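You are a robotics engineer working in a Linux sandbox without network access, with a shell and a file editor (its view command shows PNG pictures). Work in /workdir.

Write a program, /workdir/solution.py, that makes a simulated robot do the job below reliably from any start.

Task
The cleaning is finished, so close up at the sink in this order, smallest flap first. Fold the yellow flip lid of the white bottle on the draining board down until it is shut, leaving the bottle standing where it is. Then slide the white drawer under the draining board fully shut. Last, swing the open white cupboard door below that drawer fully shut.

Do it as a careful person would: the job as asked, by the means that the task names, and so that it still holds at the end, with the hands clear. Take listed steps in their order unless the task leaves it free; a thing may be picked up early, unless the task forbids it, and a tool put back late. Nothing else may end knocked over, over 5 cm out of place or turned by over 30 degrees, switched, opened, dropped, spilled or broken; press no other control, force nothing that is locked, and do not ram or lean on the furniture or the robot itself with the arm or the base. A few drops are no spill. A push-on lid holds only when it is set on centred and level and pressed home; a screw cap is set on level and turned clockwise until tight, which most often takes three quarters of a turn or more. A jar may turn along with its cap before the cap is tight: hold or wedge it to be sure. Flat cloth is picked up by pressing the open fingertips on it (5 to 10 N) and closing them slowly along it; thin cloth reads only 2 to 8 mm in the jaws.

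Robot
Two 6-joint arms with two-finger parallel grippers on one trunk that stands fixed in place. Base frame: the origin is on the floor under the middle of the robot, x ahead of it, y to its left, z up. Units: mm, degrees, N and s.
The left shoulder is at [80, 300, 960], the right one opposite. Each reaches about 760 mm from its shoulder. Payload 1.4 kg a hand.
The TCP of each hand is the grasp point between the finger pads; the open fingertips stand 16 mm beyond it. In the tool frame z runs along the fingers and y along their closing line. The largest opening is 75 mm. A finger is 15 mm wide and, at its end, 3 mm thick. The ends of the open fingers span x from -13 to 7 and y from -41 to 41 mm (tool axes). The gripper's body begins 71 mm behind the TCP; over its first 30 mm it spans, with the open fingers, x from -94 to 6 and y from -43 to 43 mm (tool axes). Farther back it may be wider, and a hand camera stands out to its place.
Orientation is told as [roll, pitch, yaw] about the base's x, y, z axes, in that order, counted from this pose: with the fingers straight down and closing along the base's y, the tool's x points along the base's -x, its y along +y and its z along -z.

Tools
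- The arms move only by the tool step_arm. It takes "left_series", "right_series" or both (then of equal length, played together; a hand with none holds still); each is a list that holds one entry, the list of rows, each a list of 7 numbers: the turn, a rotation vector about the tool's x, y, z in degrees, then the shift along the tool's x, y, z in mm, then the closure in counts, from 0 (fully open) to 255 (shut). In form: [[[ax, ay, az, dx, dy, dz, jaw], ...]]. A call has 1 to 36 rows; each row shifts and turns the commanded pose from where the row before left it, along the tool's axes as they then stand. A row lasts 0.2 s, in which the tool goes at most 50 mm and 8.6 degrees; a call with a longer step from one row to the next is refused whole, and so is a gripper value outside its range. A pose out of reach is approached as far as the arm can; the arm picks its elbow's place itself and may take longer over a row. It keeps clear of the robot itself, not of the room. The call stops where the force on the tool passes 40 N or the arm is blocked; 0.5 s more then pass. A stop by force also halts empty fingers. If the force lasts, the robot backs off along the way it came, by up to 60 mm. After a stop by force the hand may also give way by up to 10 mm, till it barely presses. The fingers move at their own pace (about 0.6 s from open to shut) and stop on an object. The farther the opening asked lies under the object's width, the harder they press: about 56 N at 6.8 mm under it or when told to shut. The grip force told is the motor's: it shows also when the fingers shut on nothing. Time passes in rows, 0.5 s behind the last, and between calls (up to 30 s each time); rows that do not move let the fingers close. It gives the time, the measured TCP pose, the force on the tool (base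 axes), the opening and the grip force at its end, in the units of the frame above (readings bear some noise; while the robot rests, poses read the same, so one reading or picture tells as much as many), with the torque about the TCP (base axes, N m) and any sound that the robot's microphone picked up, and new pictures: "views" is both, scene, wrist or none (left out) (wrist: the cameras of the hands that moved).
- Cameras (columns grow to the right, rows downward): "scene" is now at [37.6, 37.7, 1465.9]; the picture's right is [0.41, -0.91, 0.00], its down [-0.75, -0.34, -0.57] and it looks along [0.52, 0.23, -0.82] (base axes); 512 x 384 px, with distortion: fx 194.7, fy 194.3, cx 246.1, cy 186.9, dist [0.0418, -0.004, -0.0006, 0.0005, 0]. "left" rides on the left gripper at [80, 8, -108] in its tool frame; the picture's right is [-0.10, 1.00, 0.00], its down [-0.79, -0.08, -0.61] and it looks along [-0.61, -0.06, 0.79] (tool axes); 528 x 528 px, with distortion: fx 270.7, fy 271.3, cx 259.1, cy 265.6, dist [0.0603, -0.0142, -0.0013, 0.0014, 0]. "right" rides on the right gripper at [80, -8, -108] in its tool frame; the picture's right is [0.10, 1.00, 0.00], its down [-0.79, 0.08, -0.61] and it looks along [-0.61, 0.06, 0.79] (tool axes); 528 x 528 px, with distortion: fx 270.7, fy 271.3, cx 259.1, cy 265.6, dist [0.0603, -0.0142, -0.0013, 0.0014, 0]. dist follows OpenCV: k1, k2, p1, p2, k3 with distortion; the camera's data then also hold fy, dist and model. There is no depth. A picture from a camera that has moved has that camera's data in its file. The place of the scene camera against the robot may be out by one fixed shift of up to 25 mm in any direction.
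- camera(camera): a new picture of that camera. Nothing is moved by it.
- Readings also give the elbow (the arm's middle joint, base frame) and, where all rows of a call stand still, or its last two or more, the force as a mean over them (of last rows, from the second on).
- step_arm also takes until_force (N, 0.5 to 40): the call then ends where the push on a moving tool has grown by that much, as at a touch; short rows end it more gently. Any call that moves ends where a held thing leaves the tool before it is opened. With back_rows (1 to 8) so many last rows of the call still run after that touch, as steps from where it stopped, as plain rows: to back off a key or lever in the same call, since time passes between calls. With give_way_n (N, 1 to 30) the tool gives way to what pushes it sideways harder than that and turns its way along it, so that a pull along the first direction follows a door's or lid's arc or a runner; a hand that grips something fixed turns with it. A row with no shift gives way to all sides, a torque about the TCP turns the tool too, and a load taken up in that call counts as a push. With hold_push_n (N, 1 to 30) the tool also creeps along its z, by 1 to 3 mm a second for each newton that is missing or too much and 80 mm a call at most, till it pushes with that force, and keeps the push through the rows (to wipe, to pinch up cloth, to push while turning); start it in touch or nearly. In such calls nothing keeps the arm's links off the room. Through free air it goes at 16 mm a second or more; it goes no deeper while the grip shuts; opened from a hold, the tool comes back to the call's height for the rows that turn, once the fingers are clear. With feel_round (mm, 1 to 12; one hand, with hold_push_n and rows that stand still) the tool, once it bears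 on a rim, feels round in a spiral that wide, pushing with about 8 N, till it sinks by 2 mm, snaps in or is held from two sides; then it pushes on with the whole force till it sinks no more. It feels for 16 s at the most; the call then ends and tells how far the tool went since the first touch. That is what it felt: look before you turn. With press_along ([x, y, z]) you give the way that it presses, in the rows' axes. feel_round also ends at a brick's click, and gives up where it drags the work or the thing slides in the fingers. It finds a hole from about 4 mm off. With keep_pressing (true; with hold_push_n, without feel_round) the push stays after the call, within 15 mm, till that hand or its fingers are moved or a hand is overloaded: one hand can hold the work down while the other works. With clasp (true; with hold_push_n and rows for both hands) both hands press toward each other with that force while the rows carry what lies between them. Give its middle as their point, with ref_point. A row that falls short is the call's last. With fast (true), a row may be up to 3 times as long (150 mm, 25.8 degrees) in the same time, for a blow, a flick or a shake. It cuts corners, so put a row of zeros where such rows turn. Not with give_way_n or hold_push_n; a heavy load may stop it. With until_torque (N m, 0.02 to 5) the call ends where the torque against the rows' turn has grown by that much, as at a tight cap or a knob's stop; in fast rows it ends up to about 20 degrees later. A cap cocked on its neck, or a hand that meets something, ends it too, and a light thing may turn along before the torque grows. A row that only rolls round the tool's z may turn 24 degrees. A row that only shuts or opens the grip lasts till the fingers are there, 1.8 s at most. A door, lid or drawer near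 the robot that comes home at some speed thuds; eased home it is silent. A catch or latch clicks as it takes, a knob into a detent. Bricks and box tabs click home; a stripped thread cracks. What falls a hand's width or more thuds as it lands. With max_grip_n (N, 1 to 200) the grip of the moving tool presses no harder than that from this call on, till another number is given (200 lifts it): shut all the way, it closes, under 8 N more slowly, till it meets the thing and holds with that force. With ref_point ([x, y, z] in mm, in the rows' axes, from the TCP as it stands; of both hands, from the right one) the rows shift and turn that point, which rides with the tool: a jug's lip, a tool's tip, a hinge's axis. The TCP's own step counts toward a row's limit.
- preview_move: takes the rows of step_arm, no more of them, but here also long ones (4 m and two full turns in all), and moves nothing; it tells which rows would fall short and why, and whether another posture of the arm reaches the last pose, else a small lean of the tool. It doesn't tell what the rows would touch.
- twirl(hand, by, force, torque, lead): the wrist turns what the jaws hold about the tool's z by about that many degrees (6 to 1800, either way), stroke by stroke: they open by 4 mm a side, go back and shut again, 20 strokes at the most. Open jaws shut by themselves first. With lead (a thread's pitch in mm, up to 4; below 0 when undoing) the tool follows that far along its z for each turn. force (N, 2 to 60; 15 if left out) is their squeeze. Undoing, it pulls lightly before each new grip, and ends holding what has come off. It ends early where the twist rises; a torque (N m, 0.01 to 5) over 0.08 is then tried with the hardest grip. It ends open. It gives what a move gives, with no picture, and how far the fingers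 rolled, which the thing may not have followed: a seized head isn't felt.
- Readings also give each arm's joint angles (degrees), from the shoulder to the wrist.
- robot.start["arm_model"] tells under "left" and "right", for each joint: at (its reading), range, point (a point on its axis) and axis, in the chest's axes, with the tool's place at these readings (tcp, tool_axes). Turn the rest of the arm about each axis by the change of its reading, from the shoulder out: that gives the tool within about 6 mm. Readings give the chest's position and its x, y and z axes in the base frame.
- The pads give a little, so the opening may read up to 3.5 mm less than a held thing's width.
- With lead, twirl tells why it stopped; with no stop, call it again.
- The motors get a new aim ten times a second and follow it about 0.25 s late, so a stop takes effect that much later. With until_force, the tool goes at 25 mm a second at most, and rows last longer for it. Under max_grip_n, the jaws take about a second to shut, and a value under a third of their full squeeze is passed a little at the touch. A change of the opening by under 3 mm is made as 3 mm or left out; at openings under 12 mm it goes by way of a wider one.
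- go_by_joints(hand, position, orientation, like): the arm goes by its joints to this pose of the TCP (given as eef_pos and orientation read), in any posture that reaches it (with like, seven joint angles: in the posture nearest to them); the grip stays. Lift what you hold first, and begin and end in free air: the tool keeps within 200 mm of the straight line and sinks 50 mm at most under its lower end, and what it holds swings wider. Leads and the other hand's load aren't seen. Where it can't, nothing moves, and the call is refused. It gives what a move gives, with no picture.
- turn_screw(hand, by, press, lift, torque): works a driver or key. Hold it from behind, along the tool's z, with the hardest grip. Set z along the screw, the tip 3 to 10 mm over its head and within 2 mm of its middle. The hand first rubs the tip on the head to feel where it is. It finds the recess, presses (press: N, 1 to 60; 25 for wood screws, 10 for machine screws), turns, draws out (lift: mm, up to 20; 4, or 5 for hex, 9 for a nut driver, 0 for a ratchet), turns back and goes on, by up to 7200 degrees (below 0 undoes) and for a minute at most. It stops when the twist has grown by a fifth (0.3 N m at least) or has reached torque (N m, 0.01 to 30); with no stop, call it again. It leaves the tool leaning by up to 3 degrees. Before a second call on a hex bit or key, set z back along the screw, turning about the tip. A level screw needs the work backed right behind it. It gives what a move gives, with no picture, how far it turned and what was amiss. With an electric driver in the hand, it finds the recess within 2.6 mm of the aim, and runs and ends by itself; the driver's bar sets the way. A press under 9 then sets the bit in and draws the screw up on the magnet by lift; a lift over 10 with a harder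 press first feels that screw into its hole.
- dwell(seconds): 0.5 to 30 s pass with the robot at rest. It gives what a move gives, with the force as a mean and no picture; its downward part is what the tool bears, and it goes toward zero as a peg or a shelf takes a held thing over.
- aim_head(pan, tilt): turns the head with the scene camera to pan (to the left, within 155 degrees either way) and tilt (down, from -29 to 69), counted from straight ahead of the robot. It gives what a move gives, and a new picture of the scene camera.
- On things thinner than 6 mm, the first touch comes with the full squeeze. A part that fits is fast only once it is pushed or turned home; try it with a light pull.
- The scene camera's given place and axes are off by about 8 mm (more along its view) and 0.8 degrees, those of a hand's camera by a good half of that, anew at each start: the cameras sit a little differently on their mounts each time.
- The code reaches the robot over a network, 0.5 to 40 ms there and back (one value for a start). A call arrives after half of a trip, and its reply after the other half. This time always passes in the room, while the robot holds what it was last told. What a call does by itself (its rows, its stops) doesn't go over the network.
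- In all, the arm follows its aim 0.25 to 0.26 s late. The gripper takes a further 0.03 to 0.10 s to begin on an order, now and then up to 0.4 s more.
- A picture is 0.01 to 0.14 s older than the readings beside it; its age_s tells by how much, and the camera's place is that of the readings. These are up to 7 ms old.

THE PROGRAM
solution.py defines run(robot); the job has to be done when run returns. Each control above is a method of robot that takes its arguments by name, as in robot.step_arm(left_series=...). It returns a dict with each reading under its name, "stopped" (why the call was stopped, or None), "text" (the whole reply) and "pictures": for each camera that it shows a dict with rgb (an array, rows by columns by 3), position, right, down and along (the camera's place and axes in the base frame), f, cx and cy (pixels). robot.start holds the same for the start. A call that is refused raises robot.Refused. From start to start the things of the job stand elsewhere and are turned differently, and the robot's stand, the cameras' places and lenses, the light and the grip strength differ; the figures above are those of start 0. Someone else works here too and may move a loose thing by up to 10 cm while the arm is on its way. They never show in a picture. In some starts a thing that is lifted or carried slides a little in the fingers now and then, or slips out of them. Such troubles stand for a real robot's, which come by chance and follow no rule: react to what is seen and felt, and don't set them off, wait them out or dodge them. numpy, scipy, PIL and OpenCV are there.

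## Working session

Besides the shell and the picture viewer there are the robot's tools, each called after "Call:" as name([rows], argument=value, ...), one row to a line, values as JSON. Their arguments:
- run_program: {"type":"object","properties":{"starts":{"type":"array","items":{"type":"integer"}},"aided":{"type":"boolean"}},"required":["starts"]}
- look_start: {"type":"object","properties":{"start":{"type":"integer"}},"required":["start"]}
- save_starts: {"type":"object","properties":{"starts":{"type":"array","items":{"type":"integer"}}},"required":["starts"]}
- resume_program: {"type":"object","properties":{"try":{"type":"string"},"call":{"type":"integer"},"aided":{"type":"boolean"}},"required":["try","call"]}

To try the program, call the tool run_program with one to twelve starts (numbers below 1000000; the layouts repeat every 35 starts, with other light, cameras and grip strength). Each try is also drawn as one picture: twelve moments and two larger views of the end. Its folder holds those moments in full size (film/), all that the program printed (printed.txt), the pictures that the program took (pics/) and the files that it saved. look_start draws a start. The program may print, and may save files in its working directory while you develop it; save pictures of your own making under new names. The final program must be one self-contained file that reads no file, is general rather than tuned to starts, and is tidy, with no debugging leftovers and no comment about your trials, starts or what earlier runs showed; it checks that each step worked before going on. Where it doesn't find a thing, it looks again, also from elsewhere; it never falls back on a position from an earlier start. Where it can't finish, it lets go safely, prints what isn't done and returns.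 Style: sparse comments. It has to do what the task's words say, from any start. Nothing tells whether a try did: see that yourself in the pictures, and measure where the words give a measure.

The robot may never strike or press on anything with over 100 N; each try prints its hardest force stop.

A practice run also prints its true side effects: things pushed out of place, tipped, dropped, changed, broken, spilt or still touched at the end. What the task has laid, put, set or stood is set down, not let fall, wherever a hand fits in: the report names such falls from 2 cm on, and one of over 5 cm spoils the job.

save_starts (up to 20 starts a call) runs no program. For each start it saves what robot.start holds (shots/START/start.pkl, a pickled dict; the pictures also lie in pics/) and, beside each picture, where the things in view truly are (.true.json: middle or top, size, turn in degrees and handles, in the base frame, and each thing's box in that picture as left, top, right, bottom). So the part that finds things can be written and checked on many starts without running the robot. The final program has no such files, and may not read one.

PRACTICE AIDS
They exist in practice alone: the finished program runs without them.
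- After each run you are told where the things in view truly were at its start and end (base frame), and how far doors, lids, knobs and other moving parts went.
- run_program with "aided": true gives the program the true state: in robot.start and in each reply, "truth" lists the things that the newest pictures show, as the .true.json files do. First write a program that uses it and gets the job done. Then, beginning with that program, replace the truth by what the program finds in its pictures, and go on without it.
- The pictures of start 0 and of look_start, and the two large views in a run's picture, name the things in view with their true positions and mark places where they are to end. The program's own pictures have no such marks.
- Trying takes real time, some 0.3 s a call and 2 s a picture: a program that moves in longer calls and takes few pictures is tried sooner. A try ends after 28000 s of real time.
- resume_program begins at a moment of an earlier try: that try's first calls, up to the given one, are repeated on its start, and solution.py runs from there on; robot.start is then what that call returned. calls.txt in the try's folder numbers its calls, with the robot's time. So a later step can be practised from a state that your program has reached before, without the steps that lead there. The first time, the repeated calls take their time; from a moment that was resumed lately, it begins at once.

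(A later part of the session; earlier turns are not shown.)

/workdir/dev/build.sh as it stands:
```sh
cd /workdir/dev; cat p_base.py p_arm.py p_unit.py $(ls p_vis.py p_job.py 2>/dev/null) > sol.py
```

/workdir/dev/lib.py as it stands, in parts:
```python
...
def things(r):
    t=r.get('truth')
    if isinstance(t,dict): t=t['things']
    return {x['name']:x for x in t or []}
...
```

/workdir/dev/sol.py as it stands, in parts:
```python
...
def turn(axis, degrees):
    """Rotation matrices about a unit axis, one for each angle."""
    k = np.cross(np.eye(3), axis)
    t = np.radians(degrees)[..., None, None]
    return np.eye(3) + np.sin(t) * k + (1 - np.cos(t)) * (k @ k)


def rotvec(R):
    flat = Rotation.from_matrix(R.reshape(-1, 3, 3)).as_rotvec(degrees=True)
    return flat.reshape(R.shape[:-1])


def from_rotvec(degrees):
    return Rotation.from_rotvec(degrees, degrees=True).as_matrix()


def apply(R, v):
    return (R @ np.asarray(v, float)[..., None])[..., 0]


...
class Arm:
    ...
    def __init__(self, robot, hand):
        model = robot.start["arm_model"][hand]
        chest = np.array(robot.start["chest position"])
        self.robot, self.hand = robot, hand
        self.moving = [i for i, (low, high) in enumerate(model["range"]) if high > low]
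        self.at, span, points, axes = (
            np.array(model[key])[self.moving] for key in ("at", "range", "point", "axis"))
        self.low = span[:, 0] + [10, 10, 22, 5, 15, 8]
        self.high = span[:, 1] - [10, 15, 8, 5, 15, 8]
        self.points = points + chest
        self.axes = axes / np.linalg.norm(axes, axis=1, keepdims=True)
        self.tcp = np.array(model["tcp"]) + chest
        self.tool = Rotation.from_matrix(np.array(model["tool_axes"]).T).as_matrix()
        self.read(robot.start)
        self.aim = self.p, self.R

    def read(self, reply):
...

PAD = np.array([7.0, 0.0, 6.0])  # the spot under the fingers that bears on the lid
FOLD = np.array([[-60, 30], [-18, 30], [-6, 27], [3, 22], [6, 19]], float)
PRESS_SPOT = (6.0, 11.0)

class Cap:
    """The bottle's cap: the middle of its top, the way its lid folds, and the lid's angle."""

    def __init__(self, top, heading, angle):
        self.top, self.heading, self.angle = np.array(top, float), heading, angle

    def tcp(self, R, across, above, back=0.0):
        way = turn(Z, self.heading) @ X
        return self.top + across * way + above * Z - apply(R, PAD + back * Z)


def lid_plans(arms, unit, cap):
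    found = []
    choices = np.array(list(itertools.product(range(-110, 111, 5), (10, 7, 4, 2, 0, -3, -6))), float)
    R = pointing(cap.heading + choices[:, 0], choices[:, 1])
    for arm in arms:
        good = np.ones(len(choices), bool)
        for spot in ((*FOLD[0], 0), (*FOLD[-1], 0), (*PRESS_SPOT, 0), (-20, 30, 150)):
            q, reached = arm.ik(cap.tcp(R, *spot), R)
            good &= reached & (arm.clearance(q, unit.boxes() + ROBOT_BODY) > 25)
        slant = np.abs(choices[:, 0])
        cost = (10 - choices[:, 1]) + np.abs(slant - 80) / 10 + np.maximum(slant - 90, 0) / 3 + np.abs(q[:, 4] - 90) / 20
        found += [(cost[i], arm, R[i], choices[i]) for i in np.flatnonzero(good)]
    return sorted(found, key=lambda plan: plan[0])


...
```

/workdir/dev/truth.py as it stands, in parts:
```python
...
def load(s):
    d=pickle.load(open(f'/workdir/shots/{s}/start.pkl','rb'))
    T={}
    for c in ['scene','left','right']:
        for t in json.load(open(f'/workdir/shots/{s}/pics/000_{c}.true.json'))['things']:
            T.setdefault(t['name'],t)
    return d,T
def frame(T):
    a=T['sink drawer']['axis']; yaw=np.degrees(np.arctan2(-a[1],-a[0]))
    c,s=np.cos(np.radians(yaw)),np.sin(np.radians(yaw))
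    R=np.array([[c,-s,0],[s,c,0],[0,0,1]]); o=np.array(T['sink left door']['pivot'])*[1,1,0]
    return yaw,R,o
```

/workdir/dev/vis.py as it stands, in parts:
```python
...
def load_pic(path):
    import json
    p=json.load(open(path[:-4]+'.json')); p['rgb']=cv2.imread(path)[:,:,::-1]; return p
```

```bash
cd /workdir; cat > dev/p_vis.py <<'E'

class View:
    """A picture with its camera."""

    def __init__(self, picture):
        self.rgb = np.ascontiguousarray(picture["rgb"], np.uint8)
        self.gray = cv2.cvtColor(self.rgb, cv2.COLOR_RGB2GRAY)
        self.position = np.array(picture["position"], float)
        axes = np.array([picture["right"], picture["down"], picture["along"]], float)
        self.R = Rotation.from_matrix(axes.T).as_matrix()
        self.focus = np.array([picture["f"], picture.get("fy", picture["f"])])
        self.centre = np.array([picture["cx"], picture["cy"]])
        self.dist = np.array(picture.get("dist", np.zeros(5)), float)

    def project(self, points):
        x, y, z = np.moveaxis((points - self.position) @ self.R, -1, 0)
        x, y = x / np.maximum(z, 1), y / np.maximum(z, 1)
        k1, k2, p1, p2, k3 = self.dist
        r2 = np.minimum(x * x + y * y, 3)
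        gain = 1 + r2 * (k1 + r2 * (k2 + r2 * k3))
        bent = [x * gain + 2 * p1 * x * y + p2 * (r2 + 2 * x * x),
                y * gain + 2 * p2 * x * y + p1 * (r2 + 2 * y * y)]
        return np.stack(bent, -1) * self.focus + self.centre

    def rays(self, pixels):
        flat = ((np.reshape(pixels, (-1, 2)) - self.centre) / self.focus)[:, None]
        flat = cv2.undistortPoints(flat, np.eye(3), self.dist)[:, 0]
        rays = np.c_[flat, np.ones(len(flat))] @ self.R.T
        return rays / np.linalg.norm(rays, axis=1, keepdims=True)

    def line_planes(self):
        """Normals of the planes through the camera and the picture's straight edges, weighted."""
        big = cv2.resize(self.gray, None, fx=2, fy=2, interpolation=cv2.INTER_CUBIC)
        ends = cv2.createLineSegmentDetector(cv2.LSD_REFINE_STD, 0.7).detect(big)[0]
        if ends is None:
            return np.zeros((0, 3)), np.zeros(0)
        ends = ends.reshape(-1, 2, 2) / 2 - 0.25
        length = np.linalg.norm(ends[:, 0] - ends[:, 1], axis=1)
        robot = cv2.morphologyEx(np.uint8(self.gray < 60), cv2.MORPH_OPEN, np.ones((11, 11)))
        keep = (length > 10) & (sample(cv2.dilate(robot, np.ones((9, 9))), ends.mean(1)) == 0)
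        if not keep.any():
            return np.zeros((0, 3)), np.zeros(0)
        normals = np.cross(self.rays(ends[keep, 0]), self.rays(ends[keep, 1]))
        weights = np.minimum(length[keep], 60) ** 1.5
        return normals / np.linalg.norm(normals, axis=1, keepdims=True), weights

    def room_axes(self, guesses):
        """The room's three directions as the picture's straight edges show them."""
        normals, weights = self.line_planes()
        if len(normals) < 12:
            return None
        votes = np.exp(-(np.abs(normals @ guesses).min(-1) / 0.02) ** 2) @ weights
        axes = guesses[votes.argmax()]
        for tolerance in np.radians(np.repeat([1.5, 1.0, 0.7, 0.5], 3)):
            along = axes.T[np.abs(normals @ axes).argmin(1)]
            miss = (normals * along).sum(1)
            J = np.cross(along, normals)
            Jw = J.T * weights / (1 + (miss / tolerance) ** 2) ** 2
            axes = from_rotvec(np.degrees(np.linalg.solve(Jw @ J + np.eye(3), -Jw @ miss))) @ axes
        return axes

    def yellow(self):
        """How yellow each pixel is, with the colour cast taken out; over 0.5 on yellow things."""
        image = cv2.GaussianBlur(self.rgb.astype(np.float32), (0, 0), 0.6)
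        plain = image[(self.gray > np.median(self.gray)) & (image.max(-1) < 250)]
        cast = np.median(plain / plain.mean(1, keepdims=True), 0) if len(plain) else np.ones(3)
        r, g, b = np.moveaxis(image / cast.astype(np.float32), -1, 0)
        chroma = np.minimum(r, 1.4 * g) - b
        golden = (chroma > 0.4 * r + 4) & (g > 0.45 * r) & (g < 0.98 * r)
        peak = cv2.dilate(chroma * golden, np.ones((5, 5)))
        level = np.where(peak > 0, chroma / np.maximum(peak, 1), 0)
        return np.where(cv2.erode(np.uint8(golden), np.ones((3, 3))), 1, level).astype(np.float32)


def sample(image, pixels):
    """The image's values at the nearest pixels; zero outside it."""
    x, y = np.moveaxis(np.rint(np.clip(pixels, -1, 9999)).astype(int), -1, 0)
    inside = (x >= 0) & (y >= 0) & (x < image.shape[1]) & (y < image.shape[0])
    values = image[y * inside, x * inside]
    return values * inside.reshape(inside.shape + (1,) * (image.ndim - 2))


CAP_RADIUS, CAP_HEIGHT, LID_RADIUS, LID_HEIGHT, HINGE = 20.0, 15.0, 20.0, 9.0, np.array([-20.0, 0, 2])
RING = turn(Z, np.arange(0, 360, 10.0)) @ X


class Cap:
    """The bottle's cap: the middle of its top, the way its lid folds, and the lid's angle."""

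    def __init__(self, top, heading, angle):
        self.top, self.heading, self.angle = np.array(top, float), heading, angle

    def tcp(self, R, across, above, back=0.0):
        way = turn(Z, self.heading) @ X
        return self.top + across * way + above * Z - apply(R, PAD + back * Z)

    def outline_distance(self, view, pixels):
        """Signed distance in pixels from the yellow parts' outline, negative inside."""
        def distance(local):
            corners = view.project(self.top + local @ turn(Z, self.heading).T)
            return (reach - (corners @ RING[:, :2].T).max(0)).max(1)

        def swung(local):
            return (local - HINGE) @ turn(Y, -self.angle).T + HINGE

        reach = pixels @ RING[:, :2].T
        foot = CAP_RADIUS * RING - CAP_HEIGHT * Z
        collar = distance(np.r_[CAP_RADIUS * RING, foot])
        if view.position[2] < self.top[2] - CAP_HEIGHT:
            collar = np.maximum(collar, -distance(foot))
        lid = distance(swung(np.r_[LID_RADIUS * RING + LID_GAP * Z, LID_RADIUS * RING + LID_HEIGHT * Z]))
        tab = distance(swung(np.array(list(itertools.product((18, 23), (-4, 4), (1, 3))), float)))
        return np.minimum(np.minimum(collar, lid), tab)

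LID_GAP=0.5
PAD = np.array([7.0, 0.0, 6.0])  # the spot under the fingers that bears on the lid
E
python3 - <<'E'
s=open('/workdir/dev/p_job.py').read()
i=s.index('class Cap:'); j=s.index('def lid_plans')
s=s[:i]+s[j:]
s=s.replace('PAD = np.array([7.0, 0.0, 6.0])  # the spot under the fingers that bears on the lid\n','')
open('/workdir/dev/p_job.py','w').write(s)
E
sh dev/build.sh
cat > dev/tcap.py <<'E'
import sol
from sol import *; import truth,glob,time
from vis import load_pic
np.set_printoptions(precision=1,suppress=True,linewidth=200)
G=from_rotvec(np.array(list(itertools.product(np.arange(-7.5,8,1.5),repeat=3))))
items=[(24,f'../runs/009_start24/pics/{n:03d}_right.png',100) for n in (7,11,15,16)]+[(8,f'../runs/009_start8/pics/{n:03d}_left.png',a) for n,a in((7,100),(12,100),(17,100),(20,15),(27,5.2))]+[(12,f'../runs/009_start12/pics/{n:03d}_left.png',a) for n,a in((7,100),(11,100),(16,100),(20,4.9),(29,0))]+[(26,f'../runs/004_start26/pics/{n:03d}_left.png',a) for n,a in((2,100),(5,100),(6,100),(8,100),(12,32.6),(22,5))]
D=[]
for s,f,ang in items:
    d,T=truth.load(s); yaw,S,o=truth.frame(T)
    top=np.array(T['cream cleaner flip lid']['pivot'])+S@[0,20,-2]
    v=View(load_pic(f)); M=v.room_axes(G@S); e=rvec=rotvec(S@M.T)
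    R0=v.R.copy(); v.R=S@M.T@v.R
    y=v.yellow(); big=cv2.resize(y,None,fx=3,fy=3,interpolation=cv2.INTER_LINEAR)
    cs=[c[:,0]/3-1/3 for c in cv2.findContours(np.uint8(big>0.5),cv2.RETR_EXTERNAL,cv2.CHAIN_APPROX_NONE)[0] if len(c)>100]
    c0=v.project(top); cs=[c for c in cs if np.linalg.norm(c.mean(0)-c0)<130]
    px=np.concatenate(cs)[::4]
    D.append((s,f,v,px,top,yaw+90,ang,e,S))
def fit(item):
    s,f,v,px,top,hd,ang,e,S=item
    d0=v.rays(px.mean(0))[0]; x0=v.position+d0*np.linalg.norm(top-v.position)-[0,0,8*(ang>50)]
    return least_squares(lambda x:Cap(x[:3],hd,ang).outline_distance(v,px),x0,loss='soft_l1',f_scale=0.7).x
tops=[fit(i) for i in D]
def res(x):
    sol.CAP_HEIGHT,sol.LID_RADIUS,sol.LID_HEIGHT,sol.LID_GAP,sol.HINGE[0],sol.HINGE[2]=x[:6]
    return np.concatenate([Cap(x[6+3*i:9+3*i],it[5],it[6]).outline_distance(it[2],it[3]) for i,it in enumerate(D)])
r=least_squares(res,np.r_[15,20,9,0.5,-20,2,np.ravel(tops)],loss='soft_l1',f_scale=0.7,max_nfev=15); res(r.x); print(np.round(r.x[:6],2).tolist())
tiles=[]
for i,it in enumerate(D):
    s,f,v,px,top,hd,ang,e,S=it; t=r.x[6+3*i:9+3*i]
    r2=least_squares(lambda x:Cap(x[:3],x[3],x[4]).outline_distance(v,px),[*t,hd,ang],loss='soft_l1',f_scale=0.7)
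    print(f[-25:],'roterr',e@S,'cap err',(t-top)@S,'free',r2.x[:3]-t,r2.x[3:]-[hd,ang],'res %.2f'%np.abs(r2.fun).mean())
    c=v.project(t+[0,0,12]).astype(int); g=np.stack(np.meshgrid(np.arange(-70,70,.5),np.arange(-80,60,.5)),-1)+c
    im=cv2.remap(v.rgb,g[...,0].astype('f4'),g[...,1].astype('f4'),cv2.INTER_CUBIC)[:,:,::-1].copy()
    dd=Cap(t,hd,ang).outline_distance(v,g.reshape(-1,2)).reshape(g.shape[:2]); im[np.abs(dd)<0.25]=(255,0,0); tiles.append(im[::-1,::-1])
cv2.imwrite('../v/a.png',np.vstack([np.hstack(tiles[i:i+5]) for i in range(0,20,5)]))
E
cd dev; time python3 tcap.py
```

```text
[14.11, 19.88, 21.49, 12.46, -15.31, 8.14]
tart24/pics/007_right.png roterr [4.  0.3 0.3] cap err [10.9 11.8 -1.7] free [ 1.3 -0.2  0.2] [-1.  -0.5] res 0.63
tart24/pics/011_right.png roterr [3.9 0.2 0.5] cap err [11.1  9.2 -1.8] free [ 1.5 -0.3  0.3] [-1.7 -0.2] res 1.12
tart24/pics/015_right.png roterr [3.8 0.2 0.5] cap err [ 9.7  9.5 -1.7] free [ 0.7 -0.2  0.2] [-1.3  0.2] res 0.76
tart24/pics/016_right.png roterr [ 6.  -0.9  0.3] cap err [  5.    6.8 -19.1] free [ 0.2 -0.2  0. ] [-0.6 -0.9] res 6.89
_start8/pics/007_left.png roterr [-1.2 -1.3 -0.6] cap err [ 9.9  4.4 -0.5] free [-0.5 -0.6  0. ] [ 2.5 -1.2] res 1.55
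_start8/pics/012_left.png roterr [-1.3 -1.3 -0.6] cap err [ 3.6  2.2 -0.4] free [0.3 0.6 0. ] [-0.8  1.3] res 1.92
_start8/pics/017_left.png roterr [-1.3 -1.3 -0.5] cap err [ 3.3  3.7 -0.7] free [0.2 0.5 0.1] [-0.7  0.6] res 2.28
_start8/pics/020_left.png roterr [-1.3 -1.2 -0.4] cap err [-26.4  -6.8   3.4] free [-1.3  2.2 -0.4] [-35.5  18.1] res 7.23
_start8/pics/027_left.png roterr [-1.2 -1.4 -0.4] cap err [-24.3  -6.6   0.9] free [ 4.3 15.8  3.9] [-9.8 41.1] res 4.40
start12/pics/007_left.png roterr [-1.3  0.8  1.5] cap err [ 2.5  0.9 -0.9] free [0.1 0.  0. ] [-0.9  0.4] res 0.73
start12/pics/011_left.png roterr [-1.5  0.6  1.5] cap err [ 3.7  4.9 -0.4] free [-0.3 -0.  -0. ] [ 0.9 -0.4] res 0.65
start12/pics/016_left.png roterr [-1.4  0.6  1.4] cap err [4.2 6.3 0.8] free [0.4 0.1 0.1] [-0.8  0.6] res 0.90
start12/pics/020_left.png roterr [-1.6  0.9  1.3] cap err [10.2  4.3  9.3] free [-1.4  0.3 -0.4] [-44.5  26.5] res 4.98
start12/pics/029_left.png roterr [-1.5  0.7  1.8] cap err [28.7  1.7  4.5] free [-26.7   0.9  -3.9] [ 26.4 -26.3] res 1.86
start26/pics/002_left.png roterr [0.7 0.4 1.2] cap err [-118.6   37.4  -15.9] free [-5.   2.9 -1.1] [-22.2 -22.9] res 3.05
start26/pics/005_left.png roterr [0.7 0.4 1. ] cap err [ 3.   4.  -1.9] free [ 0.1 -0.2  0. ] [ 0.9 -0.4] res 0.45
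start26/pics/006_left.png roterr [1.3 0.2 0.8] cap err [ 3.8  3.8 -1.3] free [ 0.2 -0.2  0. ] [1.5 0.3] res 0.74
start26/pics/008_left.png roterr [0.8 0.4 1.1] cap err [ 5.1  5.7 -1.2] free [ 0.2 -0.   0. ] [-0.8  0.3] res 0.95
start26/pics/012_left.png roterr [0.8 0.5 1. ] cap err [-4.5  5.6  7.5] free [-8.   0.9 -3.7] [-58.4   5.7] res 5.56
start26/pics/022_left.png roterr [0.9 0.4 1.2] cap err [50.5 -0.1  8. ] free [-48.9   3.6 -10. ] [ 47.9 -26.6] res 1.72
real	0m11.575s
user	0m14.546s
sys	0m0.279s
```

View /workdir/v/a.png

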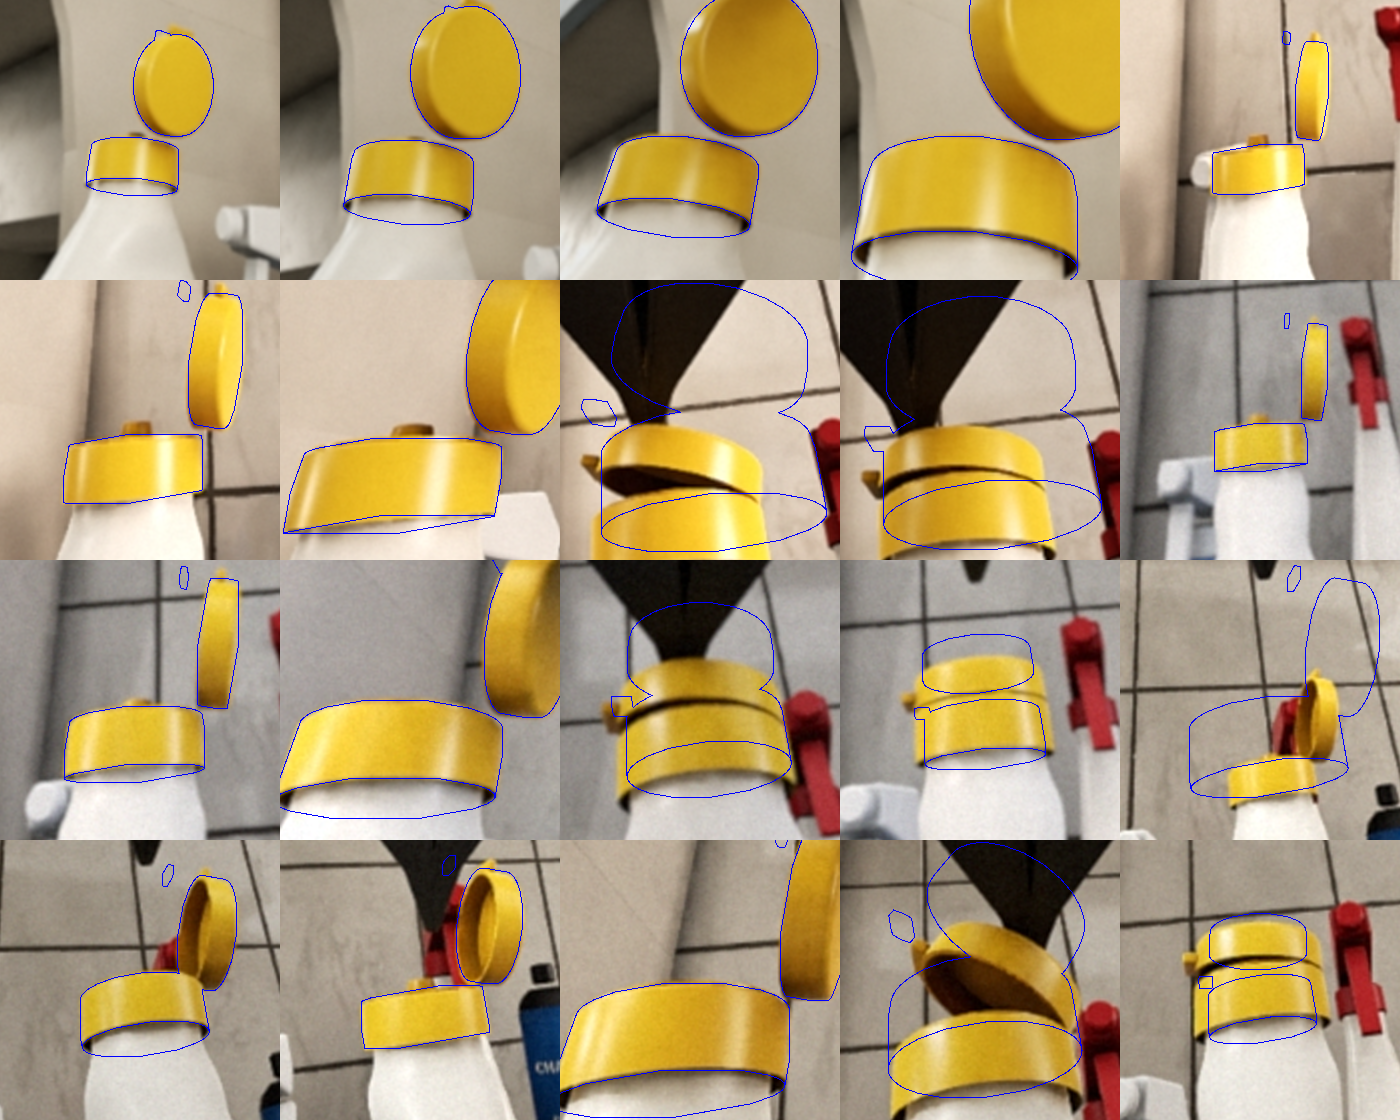

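```bash
cd /workdir; python3 - <<'E'
s=open('/workdir/dev/p_vis.py').read()
i=s.index('    def yellow(self):'); j=s.index('def sample(')
s=s[:i]+'''    def yellow(self):
        """How yellow each pixel is, with the colour cast taken out; over 0.5 on yellow things."""
        image = cv2.GaussianBlur(self.rgb.astype(np.float32), (0, 0), 0.6)
        plain = image[(self.gray > np.median(self.gray)) & (image.max(-1) < 250)]
        cast = np.median(plain / plain.mean(1, keepdims=True), 0) if len(plain) else np.ones(3)
        r, g, b = np.moveaxis(image / cast.astype(np.float32), -1, 0)
        chroma = np.minimum(r, 1.4 * g) - b
        golden = (chroma > 0.4 * r) & (chroma > 30) & (g > 0.52 * r)
        peak = cv2.dilate(chroma * golden, np.ones((5, 5)))
        level = np.where(peak > 0, chroma / np.maximum(peak, 1), 0)
        return np.where(cv2.erode(np.uint8(golden), np.ones((3, 3))), 1, level).astype(np.float32)

    def yellow_outlines(self):
        """The outlines of yellow patches, without the stretches that border on black."""
        big = cv2.resize(self.yellow(), None, fx=3, fy=3, interpolation=cv2.INTER_LINEAR) > 0.5
        light = cv2.erode(cv2.dilate(self.rgb.max(-1), np.ones((3, 3))), np.ones((9, 9)))
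        found = []
        for contour in cv2.findContours(np.uint8(big), cv2.RETR_EXTERNAL, cv2.CHAIN_APPROX_NONE)[0]:
            pixels = (contour[:, 0] - 1) / 3
            pixels = pixels[sample(light, pixels) > 55]
            if len(pixels) > 60:
                found.append(pixels)
        return found


'''+s[j:]
s=s.replace('''swung(np.r_[LID_RADIUS * RING + LID_GAP * Z, LID_RADIUS * RING + LID_HEIGHT * Z]))''','''swung(np.r_[LID_RADIUS * RING + LID_GAP * Z, LID_RADIUS * RING + LID_HEIGHT * Z]))''')
s=s.replace("product((18, 23), (-4, 4), (1, 3))","product((17, TAB[0]), (-TAB[1], TAB[1]), TAB[2:])")
s+="TAB=[23,4,1,3]\n"
open('/workdir/dev/p_vis.py','w').write(s)
s=open('/workdir/dev/tcap.py').read()
i=s.index('    y=v.yellow()'); j=s.index('    c0=v.project')
s=s[:i]+'    cs=v.yellow_outlines()\n'+s[j:]
s=s.replace("x0=v.position+d0*np.linalg.norm(top-v.position)-[0,0,8*(ang>50)]","x0=top+[3,3,0]@S.T*(1+2*(s==24))").replace("in (7,11,15,16)]","in (7,11,15,18)]")
s=s.replace("sol.CAP_HEIGHT,sol.LID_RADIUS,sol.LID_HEIGHT,sol.LID_GAP,sol.HINGE[0],sol.HINGE[2]=x[:6]","sol.CAP_HEIGHT,sol.LID_RADIUS,sol.LID_HEIGHT,sol.LID_GAP,sol.HINGE[0],sol.HINGE[2]=x[:6]; sol.TAB=x[-4:]")
s=s.replace("np.ravel(tops)],loss='soft_l1'","np.ravel(tops),23,4,1,3],loss='cauchy'").replace("r.x[:6],2).tolist()","r.x[:6],2).tolist(),r.x[-4:]").replace("max_nfev=15","max_nfev=25")
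s=s.replace("    cs=v.yellow_outlines()","    cs=v.yellow_outlines()").replace("tiles.append(","pp=((px-c+[70,80])*2).round().astype(int); pp=pp[((pp>=0)&(pp<280)).all(1)]; im[pp[:,1],pp[:,0]]=(0,0,255); tiles.append(")
s=s.replace("[hd,ang],'res %.2f'%np.abs(r2.fun).mean())","[hd,ang],'res %.2f'%np.median(np.abs(r2.fun)))").replace("[*t,hd,ang],loss='soft_l1'","[*t,hd,ang],loss='cauchy'")
open('/workdir/dev/tcap.py','w').write(s)
E
sh dev/build.sh; cd dev; time python3 tcap.py
```

```text
[14.53, 19.75, 9.57, -0.16, -20.45, 1.76] [23.2  6.8  2.4  4.6]
tart24/pics/007_right.png roterr [4.  0.3 0.3] cap err [11.4 12.8 -1.4] free [ 0.7 -0.1  0.1] [-0.6 -0. ] res 0.22
tart24/pics/011_right.png roterr [3.9 0.2 0.5] cap err [11.   9.5 -1.7] free [ 0.7 -0.   0.2] [-0.6  0.3] res 0.32
tart24/pics/015_right.png roterr [3.8 0.2 0.5] cap err [ 9.8 10.1 -1.3] free [1.6 0.  0.4] [-1.8  1.2] res 0.25
tart24/pics/018_right.png roterr [3.8 0.3 0.4] cap err [ 8.5 12.1  0. ] free [-0.1 -0.1 -0.1] [-0.3 -0.3] res 0.30
_start8/pics/007_left.png roterr [-1.2 -1.3 -0.6] cap err [10.   4.2 -0.4] free [-0.1  0.2  0. ] [0.2 0.5] res 0.37
_start8/pics/012_left.png roterr [-1.3 -1.3 -0.6] cap err [ 5.6  2.8 -0.3] free [0.1 0.3 0. ] [-0.2  0.4] res 0.41
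_start8/pics/017_left.png roterr [-1.3 -1.3 -0.5] cap err [ 4.4  4.4 -0.3] free [ 0.1 -0.1 -0. ] [-0.2 -0.2] res 0.42
_start8/pics/020_left.png roterr [-1.3 -1.2 -0.4] cap err [ 3.6  3.3 -0.1] free [-0. -0.  0.] [-0.2 -0.1] res 0.38
_start8/pics/027_left.png roterr [-1.2 -1.4 -0.4] cap err [ 2.   0.8 -1. ] free [ 0.1  0.1 -0.1] [0.1 1.1] res 0.68
start12/pics/007_left.png roterr [-1.3  0.8  1.5] cap err [ 7.9  1.3 -0.4] free [1.7 0.2 0.1] [-0.9  1.1] res 0.38
start12/pics/011_left.png roterr [-1.5  0.6  1.5] cap err [6.4 5.3 0.2] free [-0.8 -0.1 -0.1] [ 2.9 -1. ] res 0.36
start12/pics/016_left.png roterr [-1.4  0.6  1.4] cap err [5.1 6.8 1.3] free [0.1 0.  0. ] [-0.3  0.2] res 0.30
start12/pics/020_left.png roterr [-1.6  0.9  1.3] cap err [4.8 6.  1.4] free [-0.1 -0.  -0. ] [ 0.8 -0.2] res 0.38
start12/pics/029_left.png roterr [-1.5  0.7  1.8] cap err [5.  2.4 1.4] free [ 0.4 -0.1  0. ] [-4.3  0.3] res 0.21
start26/pics/002_left.png roterr [0.7 0.4 1.2] cap err [ 6.7  0.1 -1.3] free [-0.2 -0.1 -0. ] [ 0.5 -0.6] res 0.21
start26/pics/005_left.png roterr [0.7 0.4 1. ] cap err [ 5.2  3.5 -1. ] free [-0.1 -0.1 -0. ] [ 0.3 -0.2] res 0.27
start26/pics/006_left.png roterr [1.3 0.2 0.8] cap err [ 6.2  3.  -1.1] free [-0.  -0.1  0. ] [1.3 0.2] res 0.24
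start26/pics/008_left.png roterr [0.8 0.4 1.1] cap err [ 6.   6.  -0.7] free [-0.1 -0.1 -0.1] [-0.  -0.2] res 0.47
start26/pics/012_left.png roterr [0.8 0.5 1. ] cap err [32.6  9.2  7.9] free [-0.6 -0.1 -0.2] [-4.4 -0.3] res 3.45
start26/pics/022_left.png roterr [0.9 0.4 1.2] cap err [ 4.1  3.2 -1. ] free [-1.   0.1 -0.2] [ 3.6 -1. ] res 0.25
real	0m12.412s
user	0m15.532s
sys	0m0.296s
```

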